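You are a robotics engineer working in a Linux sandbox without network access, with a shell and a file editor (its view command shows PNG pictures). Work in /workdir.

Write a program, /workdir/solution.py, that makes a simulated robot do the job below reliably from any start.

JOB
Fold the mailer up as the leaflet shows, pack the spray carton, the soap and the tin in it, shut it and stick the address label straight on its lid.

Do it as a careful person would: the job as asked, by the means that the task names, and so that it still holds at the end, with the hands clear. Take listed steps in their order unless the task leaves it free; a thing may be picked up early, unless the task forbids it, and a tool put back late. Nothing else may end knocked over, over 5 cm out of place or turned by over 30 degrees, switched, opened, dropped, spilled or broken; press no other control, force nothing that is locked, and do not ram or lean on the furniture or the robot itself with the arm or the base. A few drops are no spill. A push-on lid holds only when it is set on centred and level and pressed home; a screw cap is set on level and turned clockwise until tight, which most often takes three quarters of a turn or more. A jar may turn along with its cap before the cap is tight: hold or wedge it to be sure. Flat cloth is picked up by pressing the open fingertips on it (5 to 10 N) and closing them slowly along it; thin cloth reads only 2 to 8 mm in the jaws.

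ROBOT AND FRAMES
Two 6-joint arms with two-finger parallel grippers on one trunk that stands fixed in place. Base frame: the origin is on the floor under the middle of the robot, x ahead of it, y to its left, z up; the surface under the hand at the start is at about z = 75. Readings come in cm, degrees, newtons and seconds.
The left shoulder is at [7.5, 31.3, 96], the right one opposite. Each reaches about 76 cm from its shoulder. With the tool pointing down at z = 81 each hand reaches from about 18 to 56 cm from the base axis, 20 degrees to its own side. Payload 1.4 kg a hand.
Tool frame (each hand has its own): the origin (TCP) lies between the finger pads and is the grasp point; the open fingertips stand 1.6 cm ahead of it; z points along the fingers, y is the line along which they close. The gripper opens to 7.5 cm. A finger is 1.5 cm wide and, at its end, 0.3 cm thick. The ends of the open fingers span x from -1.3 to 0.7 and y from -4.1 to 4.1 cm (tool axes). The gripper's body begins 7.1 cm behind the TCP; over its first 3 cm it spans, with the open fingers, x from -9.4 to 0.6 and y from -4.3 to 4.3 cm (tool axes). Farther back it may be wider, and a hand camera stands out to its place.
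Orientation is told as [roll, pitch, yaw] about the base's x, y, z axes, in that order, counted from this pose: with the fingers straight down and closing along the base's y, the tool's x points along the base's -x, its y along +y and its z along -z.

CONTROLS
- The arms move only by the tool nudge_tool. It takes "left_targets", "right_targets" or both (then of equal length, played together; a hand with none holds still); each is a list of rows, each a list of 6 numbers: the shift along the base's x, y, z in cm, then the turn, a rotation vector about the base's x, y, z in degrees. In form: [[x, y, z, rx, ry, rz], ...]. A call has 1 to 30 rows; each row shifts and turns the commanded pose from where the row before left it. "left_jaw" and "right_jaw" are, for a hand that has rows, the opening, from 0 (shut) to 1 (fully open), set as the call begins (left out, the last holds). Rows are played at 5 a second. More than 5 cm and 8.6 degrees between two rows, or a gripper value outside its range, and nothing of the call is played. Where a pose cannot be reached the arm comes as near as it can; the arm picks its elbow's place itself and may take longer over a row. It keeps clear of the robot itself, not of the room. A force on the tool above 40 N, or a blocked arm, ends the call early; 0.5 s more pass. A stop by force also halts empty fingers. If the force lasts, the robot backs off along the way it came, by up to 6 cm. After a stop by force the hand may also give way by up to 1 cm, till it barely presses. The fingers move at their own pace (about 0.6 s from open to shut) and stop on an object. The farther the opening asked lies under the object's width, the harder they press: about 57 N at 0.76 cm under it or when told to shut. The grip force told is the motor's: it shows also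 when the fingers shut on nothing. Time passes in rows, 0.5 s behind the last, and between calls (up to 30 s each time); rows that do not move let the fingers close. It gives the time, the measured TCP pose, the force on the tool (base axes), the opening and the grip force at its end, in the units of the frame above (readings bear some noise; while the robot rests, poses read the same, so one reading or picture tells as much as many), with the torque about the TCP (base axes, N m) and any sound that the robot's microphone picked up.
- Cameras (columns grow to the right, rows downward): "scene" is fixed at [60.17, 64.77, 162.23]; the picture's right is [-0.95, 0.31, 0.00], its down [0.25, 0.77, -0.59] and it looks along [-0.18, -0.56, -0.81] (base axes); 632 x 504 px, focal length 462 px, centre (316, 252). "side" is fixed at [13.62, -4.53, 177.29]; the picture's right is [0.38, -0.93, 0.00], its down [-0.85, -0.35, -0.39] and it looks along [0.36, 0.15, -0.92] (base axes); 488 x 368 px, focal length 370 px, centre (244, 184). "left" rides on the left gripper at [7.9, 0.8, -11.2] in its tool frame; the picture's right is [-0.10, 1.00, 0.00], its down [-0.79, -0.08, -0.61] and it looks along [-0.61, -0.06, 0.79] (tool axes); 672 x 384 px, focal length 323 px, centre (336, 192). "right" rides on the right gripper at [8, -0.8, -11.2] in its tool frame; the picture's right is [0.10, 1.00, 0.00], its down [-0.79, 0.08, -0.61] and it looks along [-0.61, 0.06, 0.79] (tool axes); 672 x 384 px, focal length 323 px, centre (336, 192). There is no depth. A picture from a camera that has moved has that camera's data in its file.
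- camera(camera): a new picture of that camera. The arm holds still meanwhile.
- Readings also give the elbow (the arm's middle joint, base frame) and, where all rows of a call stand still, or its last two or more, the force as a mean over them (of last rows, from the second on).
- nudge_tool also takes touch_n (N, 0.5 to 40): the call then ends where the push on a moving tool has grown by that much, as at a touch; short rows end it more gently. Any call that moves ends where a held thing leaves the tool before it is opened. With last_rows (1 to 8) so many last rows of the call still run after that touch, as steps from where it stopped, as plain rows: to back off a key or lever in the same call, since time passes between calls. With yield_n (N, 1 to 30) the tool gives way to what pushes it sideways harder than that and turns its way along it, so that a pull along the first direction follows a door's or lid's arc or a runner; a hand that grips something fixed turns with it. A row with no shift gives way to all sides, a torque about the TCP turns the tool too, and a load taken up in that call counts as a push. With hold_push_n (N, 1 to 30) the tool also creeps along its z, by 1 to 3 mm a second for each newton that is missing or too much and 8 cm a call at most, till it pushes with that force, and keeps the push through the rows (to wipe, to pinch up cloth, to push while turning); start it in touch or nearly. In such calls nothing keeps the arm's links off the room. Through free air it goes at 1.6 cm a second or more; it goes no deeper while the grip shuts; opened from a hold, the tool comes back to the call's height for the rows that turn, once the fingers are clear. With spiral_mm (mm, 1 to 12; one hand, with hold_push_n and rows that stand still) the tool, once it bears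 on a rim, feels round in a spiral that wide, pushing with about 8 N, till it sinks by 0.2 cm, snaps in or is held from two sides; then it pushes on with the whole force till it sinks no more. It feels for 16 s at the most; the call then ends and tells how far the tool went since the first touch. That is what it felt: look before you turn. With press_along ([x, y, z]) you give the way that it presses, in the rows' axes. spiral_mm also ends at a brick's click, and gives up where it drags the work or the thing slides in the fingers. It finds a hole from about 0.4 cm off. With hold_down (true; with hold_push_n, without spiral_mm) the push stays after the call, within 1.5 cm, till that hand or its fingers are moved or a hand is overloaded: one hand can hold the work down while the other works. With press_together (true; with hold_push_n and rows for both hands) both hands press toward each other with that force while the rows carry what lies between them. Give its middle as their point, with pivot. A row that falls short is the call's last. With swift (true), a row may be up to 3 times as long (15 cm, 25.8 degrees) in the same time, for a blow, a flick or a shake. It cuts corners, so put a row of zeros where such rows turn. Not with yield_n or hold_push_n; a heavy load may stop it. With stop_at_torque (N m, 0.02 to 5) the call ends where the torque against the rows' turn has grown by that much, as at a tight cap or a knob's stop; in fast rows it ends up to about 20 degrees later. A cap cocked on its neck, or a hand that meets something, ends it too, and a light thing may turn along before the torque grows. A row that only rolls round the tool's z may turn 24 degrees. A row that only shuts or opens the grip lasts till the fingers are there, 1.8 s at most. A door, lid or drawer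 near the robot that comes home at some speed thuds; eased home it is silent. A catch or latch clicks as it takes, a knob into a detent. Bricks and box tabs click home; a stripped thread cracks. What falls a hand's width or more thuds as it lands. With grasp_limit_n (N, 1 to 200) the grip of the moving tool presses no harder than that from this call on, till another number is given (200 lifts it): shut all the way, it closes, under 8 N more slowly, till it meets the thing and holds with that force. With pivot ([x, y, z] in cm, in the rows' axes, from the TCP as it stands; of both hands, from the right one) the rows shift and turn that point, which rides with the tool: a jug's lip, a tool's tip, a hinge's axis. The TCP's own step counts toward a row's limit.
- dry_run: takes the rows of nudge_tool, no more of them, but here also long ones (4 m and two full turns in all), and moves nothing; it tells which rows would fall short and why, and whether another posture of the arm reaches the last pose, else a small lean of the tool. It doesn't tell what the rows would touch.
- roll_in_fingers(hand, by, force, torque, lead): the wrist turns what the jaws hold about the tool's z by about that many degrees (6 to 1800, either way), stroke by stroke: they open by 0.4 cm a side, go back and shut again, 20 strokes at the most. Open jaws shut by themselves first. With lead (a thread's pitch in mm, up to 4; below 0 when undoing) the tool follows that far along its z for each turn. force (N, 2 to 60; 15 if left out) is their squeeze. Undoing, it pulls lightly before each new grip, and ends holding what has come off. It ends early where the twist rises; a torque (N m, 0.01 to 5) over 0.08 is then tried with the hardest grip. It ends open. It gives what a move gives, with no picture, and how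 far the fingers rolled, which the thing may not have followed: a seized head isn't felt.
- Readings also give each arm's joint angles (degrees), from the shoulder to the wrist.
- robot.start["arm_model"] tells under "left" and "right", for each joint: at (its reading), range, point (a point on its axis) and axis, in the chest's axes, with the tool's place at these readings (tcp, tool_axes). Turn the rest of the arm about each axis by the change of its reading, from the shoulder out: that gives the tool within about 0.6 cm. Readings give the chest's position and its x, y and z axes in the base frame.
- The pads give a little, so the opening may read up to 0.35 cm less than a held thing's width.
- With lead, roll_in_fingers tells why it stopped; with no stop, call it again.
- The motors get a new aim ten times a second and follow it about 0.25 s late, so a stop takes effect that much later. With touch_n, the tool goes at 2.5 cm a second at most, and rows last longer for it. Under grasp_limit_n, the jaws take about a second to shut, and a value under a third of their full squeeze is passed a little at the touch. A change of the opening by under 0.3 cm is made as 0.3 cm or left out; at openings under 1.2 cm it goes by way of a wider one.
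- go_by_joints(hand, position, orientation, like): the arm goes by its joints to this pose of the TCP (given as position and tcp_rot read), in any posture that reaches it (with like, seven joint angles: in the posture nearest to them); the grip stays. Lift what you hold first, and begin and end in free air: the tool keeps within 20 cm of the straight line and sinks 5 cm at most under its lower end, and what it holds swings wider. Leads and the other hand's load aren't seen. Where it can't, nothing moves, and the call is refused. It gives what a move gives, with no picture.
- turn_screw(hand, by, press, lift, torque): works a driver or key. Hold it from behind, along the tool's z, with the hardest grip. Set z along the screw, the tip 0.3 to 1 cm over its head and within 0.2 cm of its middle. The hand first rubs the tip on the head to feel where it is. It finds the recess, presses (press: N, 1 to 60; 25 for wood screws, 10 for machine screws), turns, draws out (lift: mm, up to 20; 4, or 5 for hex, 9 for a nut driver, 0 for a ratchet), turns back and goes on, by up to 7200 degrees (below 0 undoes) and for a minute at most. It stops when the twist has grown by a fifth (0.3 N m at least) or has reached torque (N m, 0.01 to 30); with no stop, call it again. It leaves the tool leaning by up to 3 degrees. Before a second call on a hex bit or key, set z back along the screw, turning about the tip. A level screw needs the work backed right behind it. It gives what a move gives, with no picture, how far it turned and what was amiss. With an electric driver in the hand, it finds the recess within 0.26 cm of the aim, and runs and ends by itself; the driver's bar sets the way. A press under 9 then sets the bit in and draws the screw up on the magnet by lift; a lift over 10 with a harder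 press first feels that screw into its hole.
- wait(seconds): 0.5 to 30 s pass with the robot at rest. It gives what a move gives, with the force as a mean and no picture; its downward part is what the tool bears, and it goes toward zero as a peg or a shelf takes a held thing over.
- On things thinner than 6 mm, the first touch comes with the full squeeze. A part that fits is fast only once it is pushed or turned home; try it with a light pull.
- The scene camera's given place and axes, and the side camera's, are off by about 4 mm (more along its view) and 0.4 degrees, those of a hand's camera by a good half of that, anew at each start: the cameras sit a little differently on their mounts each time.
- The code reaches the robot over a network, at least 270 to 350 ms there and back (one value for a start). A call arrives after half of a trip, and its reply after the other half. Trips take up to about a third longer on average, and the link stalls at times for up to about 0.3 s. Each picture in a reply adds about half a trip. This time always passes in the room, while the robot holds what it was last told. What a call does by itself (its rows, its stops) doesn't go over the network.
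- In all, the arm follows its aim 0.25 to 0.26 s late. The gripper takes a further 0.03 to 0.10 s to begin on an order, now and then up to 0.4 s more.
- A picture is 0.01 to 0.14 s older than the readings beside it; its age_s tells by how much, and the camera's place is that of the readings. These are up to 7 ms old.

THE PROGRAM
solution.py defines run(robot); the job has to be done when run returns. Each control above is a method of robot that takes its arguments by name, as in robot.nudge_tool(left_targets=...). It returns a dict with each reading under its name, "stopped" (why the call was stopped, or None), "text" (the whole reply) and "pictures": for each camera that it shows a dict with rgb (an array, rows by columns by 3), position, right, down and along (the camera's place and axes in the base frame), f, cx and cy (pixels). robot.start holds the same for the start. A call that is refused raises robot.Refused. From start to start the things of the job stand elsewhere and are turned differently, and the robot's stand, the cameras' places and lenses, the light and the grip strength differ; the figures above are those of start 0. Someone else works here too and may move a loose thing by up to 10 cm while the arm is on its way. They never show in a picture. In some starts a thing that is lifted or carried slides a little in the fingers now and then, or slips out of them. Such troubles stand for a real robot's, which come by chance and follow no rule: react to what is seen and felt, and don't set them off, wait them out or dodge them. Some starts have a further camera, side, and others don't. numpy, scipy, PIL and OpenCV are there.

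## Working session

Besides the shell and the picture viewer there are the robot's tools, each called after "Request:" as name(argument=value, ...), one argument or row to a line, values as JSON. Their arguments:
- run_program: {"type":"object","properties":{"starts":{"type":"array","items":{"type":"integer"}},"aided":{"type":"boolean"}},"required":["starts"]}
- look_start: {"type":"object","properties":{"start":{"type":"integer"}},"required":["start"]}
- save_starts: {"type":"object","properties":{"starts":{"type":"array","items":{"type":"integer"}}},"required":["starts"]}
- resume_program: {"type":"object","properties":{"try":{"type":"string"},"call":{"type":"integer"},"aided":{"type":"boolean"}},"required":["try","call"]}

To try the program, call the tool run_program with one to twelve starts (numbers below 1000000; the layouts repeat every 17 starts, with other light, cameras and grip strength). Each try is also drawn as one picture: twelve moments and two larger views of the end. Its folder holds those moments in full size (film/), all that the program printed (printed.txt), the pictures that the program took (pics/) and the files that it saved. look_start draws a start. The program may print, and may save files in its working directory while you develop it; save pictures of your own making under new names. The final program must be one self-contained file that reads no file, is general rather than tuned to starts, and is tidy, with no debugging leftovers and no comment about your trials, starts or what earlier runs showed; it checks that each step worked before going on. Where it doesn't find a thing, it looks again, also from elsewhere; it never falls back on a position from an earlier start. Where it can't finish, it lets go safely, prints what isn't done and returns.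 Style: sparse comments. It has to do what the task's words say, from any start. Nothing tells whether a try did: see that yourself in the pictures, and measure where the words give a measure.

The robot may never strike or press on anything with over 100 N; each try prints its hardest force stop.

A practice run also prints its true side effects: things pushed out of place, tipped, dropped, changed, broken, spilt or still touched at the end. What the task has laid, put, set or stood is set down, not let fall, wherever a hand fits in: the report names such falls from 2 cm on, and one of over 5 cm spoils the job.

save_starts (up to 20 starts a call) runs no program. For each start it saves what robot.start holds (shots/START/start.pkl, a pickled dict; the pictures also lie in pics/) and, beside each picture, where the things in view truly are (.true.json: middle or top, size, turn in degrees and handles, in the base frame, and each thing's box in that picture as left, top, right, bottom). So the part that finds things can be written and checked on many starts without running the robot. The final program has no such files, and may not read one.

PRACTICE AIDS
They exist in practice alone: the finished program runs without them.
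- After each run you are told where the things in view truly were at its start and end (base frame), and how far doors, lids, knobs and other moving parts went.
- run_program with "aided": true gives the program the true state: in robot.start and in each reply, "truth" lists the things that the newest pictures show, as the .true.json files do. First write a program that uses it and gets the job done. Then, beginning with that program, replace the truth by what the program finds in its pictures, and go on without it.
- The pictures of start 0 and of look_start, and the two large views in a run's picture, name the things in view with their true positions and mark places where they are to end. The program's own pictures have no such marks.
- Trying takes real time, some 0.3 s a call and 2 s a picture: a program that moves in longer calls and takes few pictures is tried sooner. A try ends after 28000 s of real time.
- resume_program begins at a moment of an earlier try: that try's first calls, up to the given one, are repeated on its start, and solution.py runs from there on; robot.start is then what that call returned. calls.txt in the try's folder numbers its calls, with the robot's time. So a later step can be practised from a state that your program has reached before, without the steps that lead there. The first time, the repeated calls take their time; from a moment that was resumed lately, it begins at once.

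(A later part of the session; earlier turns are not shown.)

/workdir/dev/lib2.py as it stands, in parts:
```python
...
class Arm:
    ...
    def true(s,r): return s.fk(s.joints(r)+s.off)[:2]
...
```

```bash
cd /workdir; cat solution.py; cat dev/lib2.py
```

```text
import sys; sys.path.insert(0,'/workdir/dev')
from job import *
def run(robot):
    g=Rig(robot); g.look('scene'); g.reframe()
    stages(g,[(back_wall,1),(front_wall,)])
import numpy as np, pickle, cv2, re, copy
from scipy.spatial.transform import Rotation as Rot
np.set_printoptions(precision=2,suppress=True,linewidth=160)
R0=np.diag([-1.,1,-1]); IDX=[0,1,3,4,5,6]; TIP=np.array([.1,0,1.6]); TABLE=75.; KP=np.array([75,80,80,13,10.5,10])
X,Y,Z=np.eye(3); O=np.zeros(3)
class Unreachable(Exception): pass
def A(*a): return np.array(a,float)
def unit(v): v=np.asarray(v,float); return v/np.linalg.norm(v)
def rot_of(rpy): return Rot.from_euler('xyz',rpy,degrees=True).as_matrix()@R0
def spin(a,deg):
    t=np.radians(deg); K=np.array([[0,-a[2],a[1]],[a[2],0,-a[0]],[-a[1],a[0],0]])
    return np.eye(3)+np.sin(t)*K+(1-np.cos(t))*K@K
def rz(a): return spin(Z,a)
def rotvec(R): return Rot.from_matrix(R).as_rotvec(degrees=True)
def rotmat(v): return Rot.from_rotvec(v,degrees=True).as_matrix()
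def tool(yaw,du=0,dv=0): return rotmat([dv,-du,0])@rz(yaw)@R0
def sd(a): return np.sin(np.radians(a))
def cd(a): return np.cos(np.radians(a))
class Arm:
    def __init__(s,st,h,model,chest):
        m=model[h]; s.h=h
        s.at=np.array(m['at'])[IDX]; s.rng=np.array(m['range'])[IDX]
        s.pt=np.array(m['point'])[IDX]+chest; s.ax=np.array(m['axis'])[IDX]; s.ax/=np.linalg.norm(s.ax,axis=1)[:,None]
        s.R=Rot.from_matrix(np.array(m['tool_axes']).T).as_matrix(); s.tip=np.array(m['tcp'])+chest+s.R@TIP
        s.off=np.zeros(6); s.sync(st)
    def read(s,r):
        R=rot_of(r[s.h+'_tcp_rot']); return np.array(r[s.h+'_position'],float)+R@TIP,R
    def joints(s,r): return s.ik(*s.read(r),np.array(r[s.h+'_joint angles'])[IDX],-3)[0]
    def sync(s,r):
        s.cmd=s.read(r); s.q=s.joints(r); s.des=s.fk(s.q+s.off)[:2]; s.lag=np.zeros(6); s.slip=O; s.F=O
    def fk(s,q):
        R=np.eye(3);t=O;P=[];W=[]
        for i in range(6):
            P.append(R@s.pt[i]+t);W.append(R@s.ax[i])
            Q=spin(s.ax[i],q[i]-s.at[i])
            t=R@(s.pt[i]-Q@s.pt[i])+t;R=R@Q
        return R@s.tip+t,R@s.R,np.array(P),np.array(W)
    def ik(s,p,R,q,margin=2):
        q=np.array(q,float)
        for _ in range(30):
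            p0,Ra,P,W=s.fk(q)
            e=np.r_[p-p0,15*np.radians(rotvec(R@Ra.T))]
            if np.linalg.norm(e)<.005:break
            J=np.vstack([np.cross(W,p0-P).T,15*W.T])
            d=np.degrees(np.linalg.solve(J.T@J+.3*np.eye(6),J.T@e))
            q=np.clip(q+d*min(1,20/np.abs(d).max()),s.rng[:,0]+margin,s.rng[:,1]-margin)
        return q,np.linalg.norm(e)
    def plan(s,way,step,turn):
        out=[]; (p0,Ra),F0=s.des,s.F
        for p,R,F in way:
            rv=rotvec(R@Ra.T); n=int(max(np.linalg.norm(p-p0)/step,np.linalg.norm(rv)/turn,np.linalg.norm(F-F0)/3)-1e-6)+1
            out+=[(p0+(p-p0)*k/n,rotmat(rv*k/n)@Ra,F0+(F-F0)*k/n) for k in range(1,n+1)]
            p0,Ra,F0=p,R,F
        return out
    def row(s,p,R,F):
        q,e=s.ik(p,R,s.q+s.off); q=q-s.off
        if e>.15: raise Unreachable(f'{s.h} {p} z{R[:,2]} q{q}')
        _,_,P,W=s.fk(q); band=A(.36,.45+.016*np.linalg.norm((P[3]-P[1])[:2]),.38,.5,.42,.42)
        s.lag=np.clip(s.lag+10*(q-s.q),-band,band); s.q,s.des,s.F=q,(p,R),F
        p,R=s.fk(q+s.lag+np.degrees(np.cross(W,(p-P)/100)@F/KP))[:2]; p=p+s.slip
        c,C=s.cmd[0]-s.cmd[1]@TIP,s.cmd[1]
        d=np.r_[p-R@TIP-c,rotvec(R@C.T)]; d/=max(1,np.linalg.norm(d[:3])/4.9,np.linalg.norm(d[3:])/8.5)
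        C=rotmat(d[3:])@C; s.cmd=(c+d[:3]+C@TIP,C)
        return [float(x) for x in d]
    def true(s,r): return s.fk(s.joints(r)+s.off)[:2]
def short(n): return ''.join(w[0] for w in n.split()[1:-1])+n.split()[-1][:2]
class Rig:
    def __init__(s,robot):
        s.robot=robot; s.last=robot.start; s.log=[]; s.f=open('o.txt','w'); s.T={}; s.shown={}
        model=robot.start.get('arm_model') or pickle.load(open('/workdir/shots/0/start.pkl','rb'))['arm_model']
        s.arm={h:Arm(robot.start,h,model,A(0,0,96)) for h in('left','right')}; s.c=O; s.B=np.eye(3); s.n=0; s.take(robot.start)
    def take(s,r):
        for t in r.get('truth') or []: s.T[short(t['name']) if 'now' in t else t['name']]=t
    def angs(s):
        new={k:round(t['now']) for k,t in s.T.items() if 'now' in t}
        if 'mailer' in s.T: m=s.T['mailer']; new['@']=(*m['centre'],round(m['yaw']+90),m['tilt'])
        out=' '.join(f'{k}={v}' for k,v in sorted(new.items()) if v!=s.shown.get(k,0)); s.shown=new
        return out
    def say(s,*a): print(*a,file=s.f); s.f.flush()
    def frame(s,c,ang): s.c=A(c[0],c[1],TABLE); s.B=rz(ang)
    def reframe(s): m=s.T['mailer']; s.frame(m['centre'],m['yaw']+90)
    def tip(s,h): return s.B.T@(s.arm[h].true(s.last)[0]-s.c)
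    def aim(s,h): p,R=s.arm[h].des; return s.B.T@(p-s.c),s.B.T@R
    def gap(s,h): return s.last[h+'_finger_gap']
    def play(s,ways,jaw=None,step=2.5,turn=6,still=0,say=True,free=False,brace=None,**kw):
        plans={}
        for h,way in ways.items():
            W=[];R=s.aim(h)[1]
            for w in way:
                F=O
                if np.ndim(w[0]): w,R,F=w[0],(R if w[1] is None else w[1]),(w[2] if len(w)>2 else O)
                W.append((s.c+s.B@np.array(w,float),s.B@R,s.B@np.array(F,float)))
            plans[h]=s.arm[h].plan(W,step,turn)
        if brace:
            a=s.arm[brace]; plans[brace]=[(*a.des,A(-F[0],-F[1],a.F[2])) for _,_,F in plans[h]]
        n=max(map(len,plans.values()))+still; arms={h:copy.copy(s.arm[h]) for h in plans}
        rows={h:[arms[h].row(*P[min(j,len(P)-1)]) for j in range(n)] for h,P in plans.items()}
        s.arm.update(arms); s.ok=True
        for i in range(0,n,30):
            k={h+'_targets':rows[h][i:i+30] for h in plans}
            if jaw is not None: k.update({h+'_jaw':(jaw[h] if isinstance(jaw,dict) else jaw)/7.5 for h in plans if not isinstance(jaw,dict) or h in jaw})
            r=s.last=s.robot.nudge_tool(**k,**kw); s.n+=1; s.take(r)
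            extra=[l[:150] for l in r['text'].split('\n') if not re.match(r't:|left_|right_|chest|truth|stops so far|.*joints allow',l)]
            if extra: s.say('   !!',s.n,extra)
            if r['stopped'] or 'out of reach' in r['text']:
                for h in s.arm:
                    if h in plans or f'({h} hand)' in r['text']: s.arm[h].sync(r)
                s.ok=False; break
        for h in plans:
            a=s.arm[h]; e=s.aim(h)[0]-s.tip(h)
            if say: s.say(f"#{s.n}",h[0],np.round(s.aim(h)[0],1),'e',np.round(-e,1),'F',np.round(s.B.T@r[h+'_wrist_force']).astype(int),'g',r[h+'_finger_gap'],'|',s.angs())
            if free and np.linalg.norm(e)<1.5: a.slip=a.slip+.5*(s.B@e)
        return r
    def go(s,h,*way,**kw): return s.play({h:way},**kw)
    def grip(s,h,gap,force=200):
        for _ in range(2):
            was=s.gap(h)
            r=s.last=s.robot.nudge_tool(**{h+'_targets':[[0]*6],h+'_jaw':gap/7.5},grasp_limit_n=force); s.n+=1; s.take(r)
            if gap or r[h+'_grip_force']>.6*min(force,40) or abs(was-s.gap(h))<.1: break
        s.say(f'#{s.n} grip',h[0],s.gap(h),r[h+'_grip_force'],s.angs())
        return s.gap(h)
    def by(s,h,d,**kw): return s.go(h,s.aim(h)[0]+d,**kw)
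    def look(s,c):
        r=s.robot.camera(camera=c); p=r['pictures'][c]; s.n+=1; s.take(r)
        s.log.append(dict(cam=c,pic=p,truth=r.get('truth'),r={k:v for k,v in s.last.items() if k!='pictures'}))
        s.say(f'   pic {c}',s.angs())
        return p
    def save(s): pickle.dump(s.log,open('log.pkl','wb'))
class Fake:
    class Refused(Exception): pass
    def __init__(s,n):
        import json,glob
        s.start=pickle.load(open(f'/workdir/shots/{n}/start.pkl','rb'))
        s.start['truth']=[t for f in glob.glob(f'/workdir/shots/{n}/pics/*.true.json') for t in json.load(open(f))['things']]
        import os
        if os.environ.get('AT'):
            for t in s.start['truth']:
                if t['name']=='mailer': t['centre']=[*map(float,os.environ['AT'].split(',')),75.1]; t['yaw']=-90
        s.r=dict(s.start); s.arm={h:Arm(s.start,h,s.start['arm_model'],A(0,0,96)) for h in('left','right')}; s.r['text']='t:'; s.r['stopped']=None
    def nudge_tool(s,**k):
        r=s.r=dict(s.r)
        for h,a in s.arm.items():
            p,R=np.array(r[h+'_position']),rot_of(r[h+'_tcp_rot']); q=np.array(r[h+'_joint angles'])[IDX]
            for d in k.get(h+'_targets',[]): p=p+d[:3]; R=rotmat(d[3:])@R; q=a.ik(p+R@TIP,R,q,0)[0]
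            r[h+'_position']=p; r[h+'_tcp_rot']=Rot.from_matrix(R@R0).as_euler('xyz',degrees=True); r[h+'_joint angles']=np.insert(q,2,0)
            if h+'_jaw' in k: r[h+'_finger_gap']=7.5*k[h+'_jaw']
        return r
    def camera(s,camera): return dict(s.r,pictures={camera:None})
    def wait(s,seconds): return s.r
```

```bash
cd /workdir; cat dev/job.py; cat dev/dry.py; cat dev/mont.py
```

```text
import sys; sys.path.insert(0,'/workdir/dev')
from lib2 import *
H={1:'left',-1:'right'}; S={1:'l',-1:'r'}
def now(g,k,d=0): return g.T[k]['now'] if k in g.T else d
def torque(a,length,rest=None):
    return .03*length*(min(a,13+.43*(a-13)) if rest is None else a-rest)
def park(g,*sides,z=18):
    g.play({H[sg]:[(A(*g.aim(H[sg])[0][:2],max(g.aim(H[sg])[0][2],z-6)),None),(g.B.T@(A(27,sg*28+g.c[1]/2,75+z)-g.c),g.B.T@tool(0))] for sg in sides},step=4,turn=8,say=False)
def press(g,h,p,R,F=18,jaw=0,z=10):
    p=A(*p); g.go(h,(p+z*Z,R),p+1.3*Z,jaw=jaw,step=3,turn=8,say=False,free=True); g.go(h,p,(p,None,-F*Z),step=.7)
def leave(g,h,d=7):
    p,R=g.aim(h); g.go(h,p,p-R[:,2]*d,say=False)
def place(g,target,V=14):
    g.reframe(); c0=g.c.copy(); a0=np.degrees(np.arctan2(g.B[1,0],g.B[0,0])); P={sg:A(0,V*sg,.3) for sg in H}
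    R={s:g.B.T@tool(0,15,-s*(14-V)*2) for s in H}
    g.play({H[s]:[(P[s]+10*Z,R[s]),P[s]+1.3*Z] for s in H},jaw=0,step=3,say=False,free=True)
    g.play({H[s]:[P[s],(P[s],None,-8*Z)] for s in H},step=.7,say=False)
    d=g.B.T@(A(*target,75)-c0); n=6
    def at(s,t):
        Q=rz(-a0*t); way=Q@P[s]+d*t; v=rz(-a0*(t+.01))@P[s]+d*(t+.01)-way
        return way,R[s],-8*Z+3*v/(np.linalg.norm(v)+1e-3)
    g.play({H[s]:[at(s,k/n) for k in range(1,n+1)] for s in H},step=1,turn=3,still=1)
    g.play({H[s]:[at(s,1)[0],at(s,1)[0]+10*Z] for s in H}); g.reframe()
class Flap:
    GAP=5
    def __init__(s,u,v,L,length):
        s.sg=np.sign(v); s.hinge=A(u,v,.15); s.d=Y*s.sg; s.L=L; s.length=length; s.h=H[s.sg]
    def at(s,a,r,tilt,along=0,across=0,off=0,down=0):
        Q=spin(X*s.sg,a); T=spin(X*s.sg,-tilt)
        return s.hinge+Q@(s.d*r-Z*(.15+off))-T@s.d*s.GAP/2,T@tool(0,6),Q@(Z*across-s.d*along)-down*Z
    def lift(s,g,P=8.5):
        h,L=s.h,s.L
        for i in range(4):
            g.reframe()
            g.go(h,*[s.at(0,L+1.1,8,off=-z) for z in ((9,1.2) if i==0 else (2.5,1.2))],jaw=s.GAP,step=3,turn=8,free=True,say=False)
            g.go(h,s.at(0,L+1.1,8,down=4),s.at(0,L-.2,8,3.5,down=4),s.at(0,L,8,P,down=4),step=.5,still=1,say=False)
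            d0=(g.tip(h)-g.aim(h)[0])@s.d
            g.go(h,s.at(0,L,8,P,down=2),s.at(0,L,8,P),s.at(8,L,8,P,1),step=.2)
            d1=(g.tip(h)-g.aim(h)[0])@s.d; g.say('pick',round(d0,1),round(d1,1))
            if d1>-2.2: return True
            g.go(h,s.at(0,L,8,off=-2.5),say=False)
    def push(s,a,r): return torque(a,s.length)/r
def flaps(g,sg):
    h,o=H[sg],H[-sg]; g.reframe()
    press(g,o,(7,-sg*3.5,.3),tool(0,20,sg*30),20)
    f=Flap(1,17.1*sg,6.9,11); L=f.L; g.look(h)
    f.lift(g)
    g.go(h,*[f.at(a,L,8,9,1.5) for a in(20,30,40,50,60)],step=.8)
    g.go(h,f.at(45,L,8,2),f.at(30,L+1,8),f.at(35,L+3,8),step=1.5)
    f=Flap(8.5,9.48*sg,5.12,6.3); L=f.L
    f.lift(g)
    g.go(h,*[f.at(a,L,8,9,1.5) for a in(18,28,38)],step=.6)
    g.go(h,f.at(25,L,8,3),f.at(15,L+1,8),f.at(3,L+1.3,28),f.at(0,L+.8,30,down=1),step=1)
    g.go(h,f.at(0,L-.6,30,2,down=1),f.at(15,L-1,30,2,1),*[f.at(a,3.8,30,1,f.push(a,3.8)) for a in(30,45,65)],step=.7)
    g.go(h,*[f.at(a,3.8,np.interp(a,[90,150],[28,18]),0,f.push(a,3.8),.15) for a in np.linspace(80,172,8)],f.at(176,3.8,18,0,12,.15),step=1.2,still=3)
    g.go(h,*[f.at(a,r,20) for a,r in((172,3.8),(150,3.8),(120,4),(90,4.5),(80,8))],step=1.5)
    leave(g,o,9); g.look(h); park(g,1,-1)
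def ear_pose(sg,a,F=O,back=0,e=97):
    R=tool(0,np.interp(a,[0,40,90],[5,42,48])); Q=spin(Y,-a); arm=Q@A(4.6,0,3.6)
    return (A(5.64,sg*(9.48+3.6*cd(e)),.15)+arm+R[:,2]*(1-back),R,F)
def grip_ear(g,sg,a,force):
    h=H[sg]
    g.go(h,ear_pose(sg,a,back=9),ear_pose(sg,a,back=4),jaw=4,step=4,turn=8,free=True,say=False); g.go(h,ear_pose(sg,a),free=True,say=False,step=1.5); g.look(h)
    g.grip(h,0,force)
def ear_force(a,T,down):
    arm=spin(Y,-a)@A(4.6,0,3.6); n=unit(A(-arm[2],0,arm[0]))
    return n*(T+down*arm[0])/np.linalg.norm(arm)-down*Z
def back_wall(g,sg):
    h,o=H[sg],H[-sg]
    g.reframe(); press(g,o,(2,-1*sg,.3),tool(0,30,28*sg),20); grip_ear(g,sg,0,10)
    F=lambda a,k=1:ear_force(a,(torque(a,19)+np.interp(a,[35,50],[0,14]))*k,0)
    for b in (33,66,99): g.go(h,*[ear_pose(sg,a,F(a)) for a in np.linspace(b-33,b,5)[1:]],step=1,brace=o)
    g.go(h,*[ear_pose(sg,a,F(a,(a-45)/45)) for a in(75,60,45)],step=1.5,brace=o)
    g.grip(h,4); leave(g,h); leave(g,o); park(g,1,-1)
def front_wall(g):
    h,o='left','right'; V=6; G=5; g.reframe(); b=now(g,'bwa',44)
    Ro=tool(90,0,28); g.say('bwa',b); W=lambda a,off=0:A(5.64,-4,.15)+spin(Y,-a)@A(6,0,.15+off)
    g.go(o,(W(b)+9*Z,tool(90,15,28)),W(b,.8),jaw=0,step=3,turn=8,free=True,say=False)
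    g.go(o,W(b),W(b-15),step=.6)
    def pad(p,du,dv,F=O): R=tool(-90,du,-dv); return A(*p)+R[:,1]*G/2,R,F
    g.go(h,pad((-13.3,V,12),0,15),pad((-13.3,V,6),8,15),jaw=G,step=3,turn=8,free=True,say=False); g.look(h)
    g.go(h,pad((-12.6,V,2.3),12,15),pad((-10.7,V,2.3),20,15),step=1)
    g.go(o,W(b,1),(A(3,-4,3.5),Ro),(3,-4,1.2),step=1.5)
    g.play({o:[((3,-4,.3),None,-10*Z),((3,-4,.3),None,-20*Z-4*X)],h:[pad((-10.2,V,2.1),20,15,A(2.5,0,1.5))]},step=.25)
    def P(a,r,dv,du,f=1,along=1):
        Q=spin(Y,a); return pad(A(-5.64,V,.15)+Q@A(-r,0,-.2),du,dv,Q@A(along*f,0,f*torque(a,19)/np.interp(a,[60,90],[6.8,5])))
    def E(a,dv,du):
        Q=spin(Y,a); return pad(A(-5.64,V,.15)+Q@A(-6.86,0,-.15)+spin(Y,-du)@A(0,0,-2.1),du,dv,Q@A(2,0,torque(a,19)/6.8))
    g.go(h,E(45,20,20),E(55,24,20),E(65,28,20),brace=o,step=1)
    g.go(h,*[P(a,4.9,30,12) for a in(75,90,105,120)],brace=o,step=1)
    g.go(h,*[P(a,5,30,8) for a in(135,150,160,172)],P(174,5,30,8,1.5),brace=o,step=1,still=3)
    g.go(h,*[P(a,r,30,8,f) for a,r,f in((165,5.3,.7),(150,5.3,.5),(120,5.3,.2),(95,5.3,0),(80,6,0),(80,11,0))],brace=o,step=1.5)
    leave(g,o,10); g.look(h); park(g,1,-1)
def front_ear(g,sg):
    h,o=H[sg],H[-sg]; g.reframe()
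    Ro=tool(sg*90,0,sg*28); p=A(-5.7,-sg*4.5,4.3)
    g.go(o,(p-Ro[:,2]*8,Ro),p,jaw=5,step=3,turn=8,say=False,free=True)
    g.go(o,p,jaw=0,still=2,say=False); g.go(o,(p,None,-12*Z))
    R=tool(-sg*90,0,-sg*28); P=lambda u,v,z=4:A(u-3.9,sg*v,z)
    g.go(h,(P(-7.3,12.3,11),R),P(-7.3,12.3),jaw=7.5,step=3,turn=8,free=True); g.look(h)
    g.go(h,P(-3.5,12.3),P(-2.3,10.5),step=1)
    g.go(h,P(-2.4,7.2),step=1)
    g.go(h,P(-1.6,6.5),jaw=0,still=5,step=.3)
    g.go(h,P(-1.6,6.5),jaw=7.5,still=1); leave(g,h,8); g.look(h)
    g.go(o,p,jaw=4,still=1,say=False); leave(g,o,8); park(g,1,-1); g.say(g.angs())
def stages(g,L):
    for f,*a in L:
        g.say('==',f.__name__,a,'after call',g.n)
        f(g,*a)
    g.look('scene'); g.save()
import sys,os,importlib.util; sys.path.insert(0,'/workdir/dev')
from lib2 import *
os.makedirs('/tmp/dry',exist_ok=True); os.chdir('/tmp/dry')
sp=importlib.util.spec_from_file_location('sol','/workdir/solution.py'); m=importlib.util.module_from_spec(sp); sp.loader.exec_module(m)
for n in sys.argv[1:]:
    try: m.run(Fake(int(n))); print(n,'dry ok')
    except Unreachable as e:
        import traceback; print(n,'UNREACHABLE',e,[f.lineno for f in traceback.extract_tb(e.__traceback__) if 'lib' not in f.filename][1:])
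import sys,glob,os,numpy as np,cv2
# usage: mont.py run cols scale [ids...] ; pictures of a run in one sheet
run=sorted(glob.glob(f'/workdir/runs/{sys.argv[1]}*'))[-1] if sys.argv[1]!='last' else sorted(glob.glob('/workdir/runs/*'),key=os.path.getmtime)[-1]
cols=int(sys.argv[2]); sc=float(sys.argv[3])
fs=sorted(f for f in glob.glob(run+'/pics/*.png') if not os.path.basename(f).startswith('000'))
sel=sys.argv[4:]
for a in list(sel):
    if a in('scene','side','left','right'): fs=[f for f in fs if a in os.path.basename(f)]; sel.remove(a)
    elif ':' in a: i,j=a.split(':'); fs=fs[int(i or 0):int(j) if j else None]; sel.remove(a)
if sel: fs=[f for f in fs if str(int(os.path.basename(f).split('_')[0])) in sel]
W,H=int(672*sc),int((504 if any('scene' in f for f in fs) else 384)*sc)
ims=[]
for f in fs:
    im=cv2.imread(f); n=os.path.basename(f)[:-4]
    im=(255*(im/255.)**0.8).astype(np.uint8)
    im=cv2.resize(im,None,fx=sc,fy=sc,interpolation=cv2.INTER_AREA if sc<1 else cv2.INTER_CUBIC)
    c=np.zeros((H,W,3),np.uint8); im=im[:H,:W]; c[:im.shape[0],:im.shape[1]]=im
    cv2.putText(c,n,(4,16),0,.55,(0,0,255),2); ims.append(c)
while len(ims)%cols: ims.append(ims[0]*0)
cv2.imwrite('/tmp/m.png',np.vstack([np.hstack(ims[i:i+cols]) for i in range(0,len(ims),cols)]))
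print(run,len(fs))
```

```bash
cd /workdir; ls runs; head -c 5000 $(ls -dt runs/*|head -1)/o.txt; ls $(ls -dt runs/*|head -1)/pics; ls $(ls -dt runs/*|head -1)
```

```text
002_start0
003_start16
004_start16
004_start8
005_start2
006_start16
007_start16
008_start16
009_start16
010_start3
011_start3
012_start8
013_start3
014_start3
015_start3
016_start3
017_start3
018_start3
019_start3
020_start3
021_start3
022_start3
023_start3
024_start16
024_start3
025_start16
025_start3
026_start3
027_start3
028_start3
029_start3
030_start3
   pic scene @=(38.0, 8.0, 75.1, 1, 0) lbea=96 liwa=20 lwto=1 riwa=13 rwto=6
== back_wall [1] after call 1
#3 r [ 2.  -1.   0.3] e [-0.6 -0.1 -0.2] F [-2 -4 26] g 0.0 | @=(38.4, 8.4, 75.1, 1, 0) rbea=96
   pic left 
#7 grip l 0.26 14.2 lbea=90
#8 l [8.1 9.  4.9] e [-0.2  1.  -0.9] F [ 8  0 -8] g 0.26 | @=(38.3, 8.5, 75.1, 2, 0) bwa=35 lbea=91
#8 r [ 2.  -1.   0.3] e [-0.4 -0.2 -0.2] F [-5 -4 27] g 0.0 | 
#9 l [4.9 9.  5.1] e [-0.9  1.1 -1.1] F [ 9  1 -5] g 0.29 | @=(38.2, 8.5, 75.1, 3, 0) bwa=70
#9 r [ 2.  -1.   0.3] e [-0.  -0.1  0.2] F [-10  -5  26] g 0.0 | 
#10 l [2.1 9.  3.5] e [ 0.3  1.3 -0. ] F [8 5 6] g 0.29 | @=(38.0, 8.5, 75.1, 5, 0) bwa=80 lbea=90
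#10 r [ 2.  -1.   0.3] e [-0.2 -0.1  0.1] F [-8 -4 28] g 0.0 | 
#11 l [7.  9.  5.2] e [-1.1  1.4 -0.9] F [-5  3  2] g 0.29 | bwa=46 lbea=91 li=-1
#11 r [ 2.  -1.   0.3] e [-0.8  0.1 -0.2] F [-3 -3 26] g 0.0 | 
#12 grip l 3.97 0.1 bwa=33
== front_wall [] after call 15
bwa 32.6
#17 r [11.3 -4.   2.1] e [-0.2 -0.3 -0.2] F [-7 -4  1] g 0.0 | @=(38.9, 8.6, 78.2, 5, 32) bwa=32 li=0
   pic left @=(38.6, 8.6, 77.5, 5, 24) bwa=31
#20 l [-8.3  6.1  3.1] e [ 0.  -0.1  0.3] F [2 0 0] g 4.96 | @=(38.4, 8.5, 77.0, 5, 19) bwa=24
#21 r [ 3.  -4.   1.2] e [ 0.2 -0.1  0.4] F [0 0 3] g 0.0 | @=(38.3, 8.6, 76.6, 5, 14) bwa=25 fwa=1 rowa=1
#22 r [ 3.  -4.   0.3] e [-0.5 -0.1  0.2] F [ 4 -3 25] g 0.0 | @=(38.5, 8.8, 75.8, 3, 7) bwa=26 fwa=14 rowa=2
#22 l [-7.8  6.1  2.9] e [ 0.   0.5 -0.2] F [-4  2 -1] g 4.99 | 
#23 l [-5.6  6.2  5.2] e [ 2.  -0.4  1.4] F [ 1 -2  1] g 4.96 | @=(38.8, 9.0, 75.1, 1, 0) bwa=27 fwa=0 rowa=1
#23 r [ 3.  -4.   0.3] e [-0.4 -0.1 -0.1] F [ 0 -2 24] g 0.0 | 
#24 l [-0.9  6.1  5. ] e [2.4 0.5 0.5] F [-3  0  1] g 4.96 | 
#24 r [ 3.  -4.   0.3] e [-0.5 -0.  -0.1] F [ 4 -2 24] g 0.0 | 
#25 l [1.8 6.1 1.2] e [-1.6  1.7 -1. ] F [-2  3 16] g 4.96 | 
#25 r [ 3.  -4.   0.3] e [-0.2 -0.2 -0.1] F [ 0  1 24] g 0.0 | 
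#26 l [-5.3  6.1 11.3] e [-0.1 -0.1  0.1] F [-1  1 -2] g 4.96 | li=-1
#26 r [ 3.  -4.   0.3] e [-0.1 -0.1 -0. ] F [-1 -3 24] g 0.0 | 
   pic left rbea=93 rowa=0
   pic scene 
062_scene.json
062_scene.png
068_left.json
068_left.png
085_left.json
085_left.png
096_left.json
096_left.png
099_scene.json
099_scene.png
calls.txt
film
film.png
log.pkl
o.txt
pics
printed.txt
solution.py
```

View /workdir/start0/pics/000_scene.png

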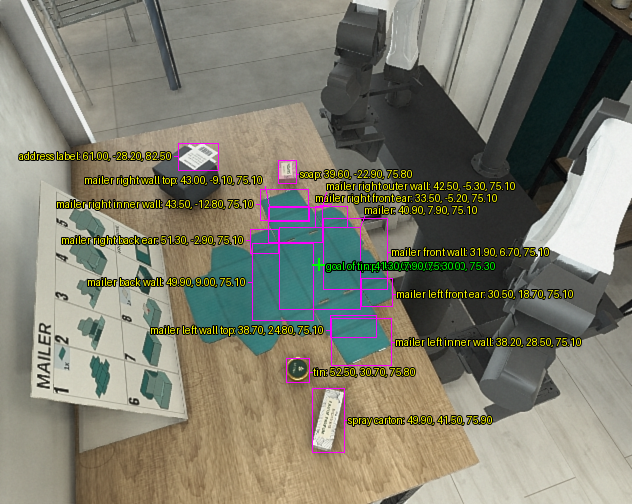

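View /workdir/runs/030_start3/film.png

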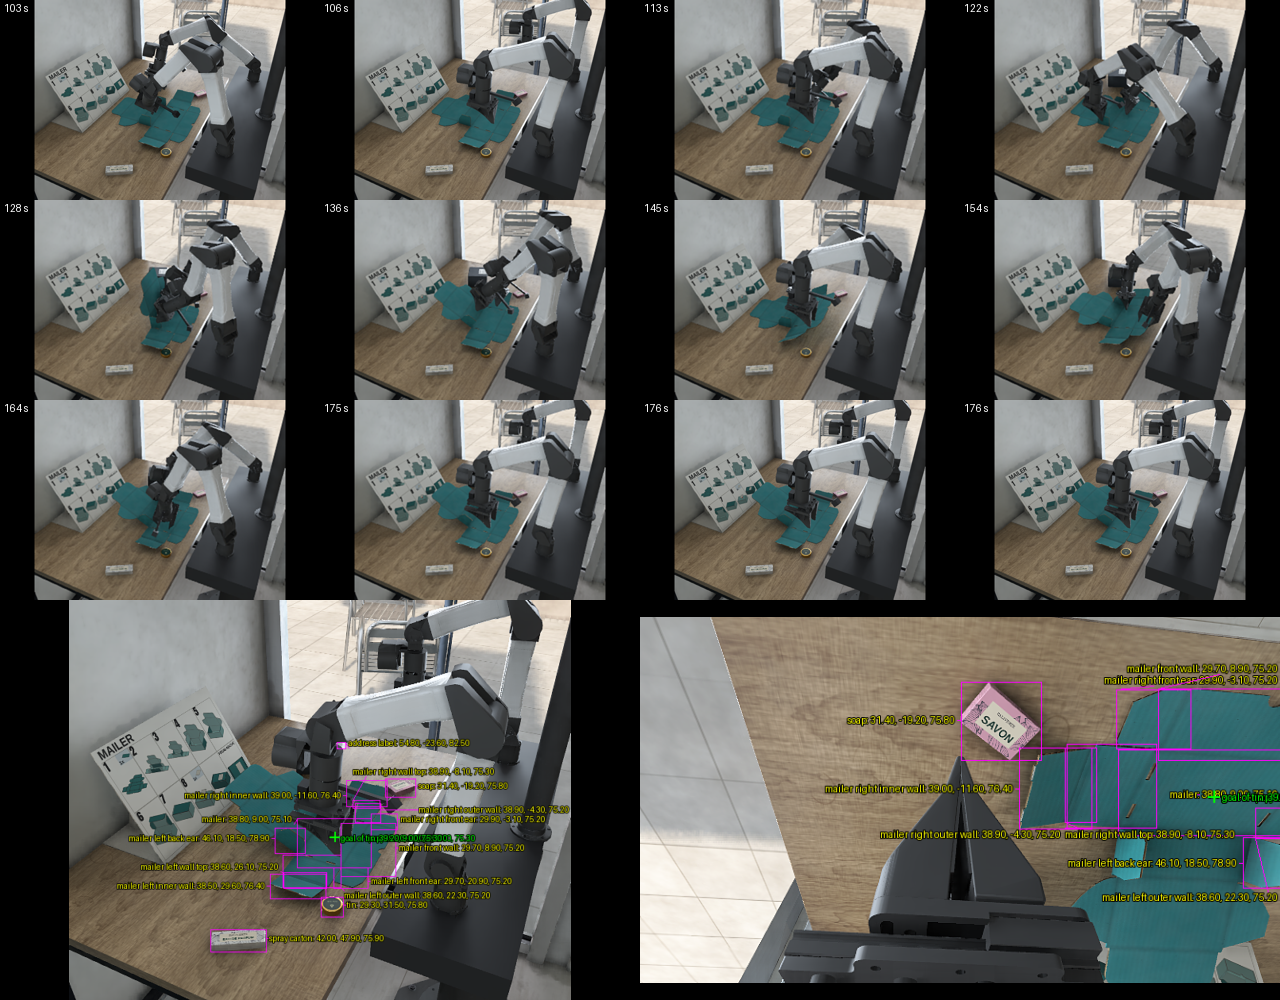

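```bash
cd /workdir; python3 dev/mont.py last 3 0.8; python3 - <<'E'
import json,glob
for f in glob.glob('/workdir/shots/3/pics/*scene.true.json'):
    d=json.load(open(f))
    for t in d['things']: print(t)
E
```

```text
/workdir/runs/030_start3 5
{'name': 'mailer', 'centre': [40.2, 9.3, 75.1], 'size': [19.6, 11.3, 0.3], 'yaw': -89.0, 'tilt': 0, 'foot_top_z': [75.0, 75.3], 'box': [280, 266, 373, 336]}
{'name': 'spray carton', 'centre': [42.0, 47.9, 75.9], 'size': [10.5, 3.4, 1.8], 'yaw': -149.0, 'tilt': 0, 'foot_top_z': [75.0, 76.8], 'box': [178, 415, 248, 443]}
{'name': 'mailer inside', 'top': [40.6, 9.3, 75.3], 'size': [15.2, 8.6], 'yaw': -89.0}
{'name': 'soap', 'centre': [31.4, -19.2, 75.8], 'size': [7.0, 4.6, 1.7], 'yaw': 57.0, 'tilt': 0, 'foot_top_z': [75.0, 76.7], 'box': [398, 225, 436, 249]}
{'name': 'tin', 'centre': [29.3, 31.5, 75.8], 'size': [4.6, 4.6, 1.6], 'yaw': 24.0, 'tilt': 0, 'foot_top_z': [75.0, 76.6], 'box': [317, 374, 345, 399]}
{'name': 'address label', 'centre': [54.8, -23.6, 82.5], 'size': [6.0, 8.0, 0.0], 'yaw': -67.0, 'tilt': 0, 'foot_top_z': [82.5, 82.6], 'box': [335, 174, 348, 183]}
{'name': 'mailer left front ear', 'centre': [30.9, 21.1, 75.1], 'handles': [[31.3, 23.0, 75.1]], 'moves': 'turns', 'axis': [1.0, 0.02, 0.0], 'pivot': [30.8, 18.5, 75.1], 'now': -0.0, 'shut_open': [90.0, 0.0], 'box': [327, 336, 369, 362]}
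{'name': 'mailer right front ear', 'centre': [31.5, -2.9, 75.1], 'handles': [[31.9, -4.9, 75.1]], 'moves': 'turns', 'axis': [-1.0, -0.02, 0.0], 'pivot': [31.2, -0.4, 75.1], 'now': -0.0, 'shut_open': [90.0, 0.0], 'box': [374, 267, 406, 288]}
{'name': 'mailer left outer wall', 'centre': [39.9, 22.6, 75.1], 'moves': 'turns', 'axis': [1.0, 0.02, 0.0], 'pivot': [39.9, 19.1, 75.1], 'now': -0.0, 'shut_open': [90.0, 0.0], 'box': [262, 320, 335, 361]}
{'name': 'mailer left wall top', 'centre': [39.8, 26.3, 75.1], 'moves': 'turns', 'axis': [1.0, 0.02, 0.0], 'pivot': [39.8, 26.0, 75.1], 'now': 0.0, 'shut_open': [90.0, 0.0], 'box': [262, 343, 318, 362]}
{'name': 'mailer left inner wall', 'centre': [39.7, 30.1, 75.1], 'handles': [[39.6, 32.7, 75.1]], 'moves': 'turns', 'axis': [1.0, 0.02, 0.0], 'pivot': [39.8, 26.7, 75.1], 'now': 0.0, 'shut_open': [90.0, 0.0], 'box': [246, 345, 316, 387]}
{'name': 'mailer front wall', 'centre': [31.1, 9.1, 75.1], 'moves': 'turns', 'axis': [-0.02, 1.0, 0.0], 'pivot': [34.5, 9.1, 75.1], 'now': 0.0, 'shut_open': [90.0, 0.0], 'box': [336, 280, 404, 346]}
{'name': 'mailer right wall top', 'centre': [40.6, -7.8, 75.1], 'moves': 'turns', 'axis': [-1.0, -0.02, 0.0], 'pivot': [40.5, -7.5, 75.1], 'now': 0.0, 'shut_open': [90.0, 0.0], 'box': [336, 248, 383, 261]}
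{'name': 'mailer right outer wall', 'centre': [40.5, -4.0, 75.1], 'moves': 'turns', 'axis': [-1.0, -0.02, 0.0], 'pivot': [40.4, -0.6, 75.1], 'now': -0.0, 'shut_open': [90.0, 0.0], 'box': [322, 249, 384, 279]}
{'name': 'mailer right inner wall', 'centre': [40.6, -11.5, 75.1], 'handles': [[40.7, -14.2, 75.1]], 'moves': 'turns', 'axis': [-1.0, -0.02, 0.0], 'pivot': [40.6, -8.1, 75.1], 'now': 0.0, 'shut_open': [90.0, 0.0], 'box': [338, 234, 392, 260]}
{'name': 'mailer left back ear', 'centre': [48.9, 21.5, 75.1], 'handles': [[48.4, 23.4, 75.1]], 'moves': 'turns', 'axis': [1.0, 0.02, 0.0], 'pivot': [49.1, 19.0, 75.1], 'now': 0.0, 'shut_open': [90.0, 0.0], 'box': [244, 310, 279, 335]}
```

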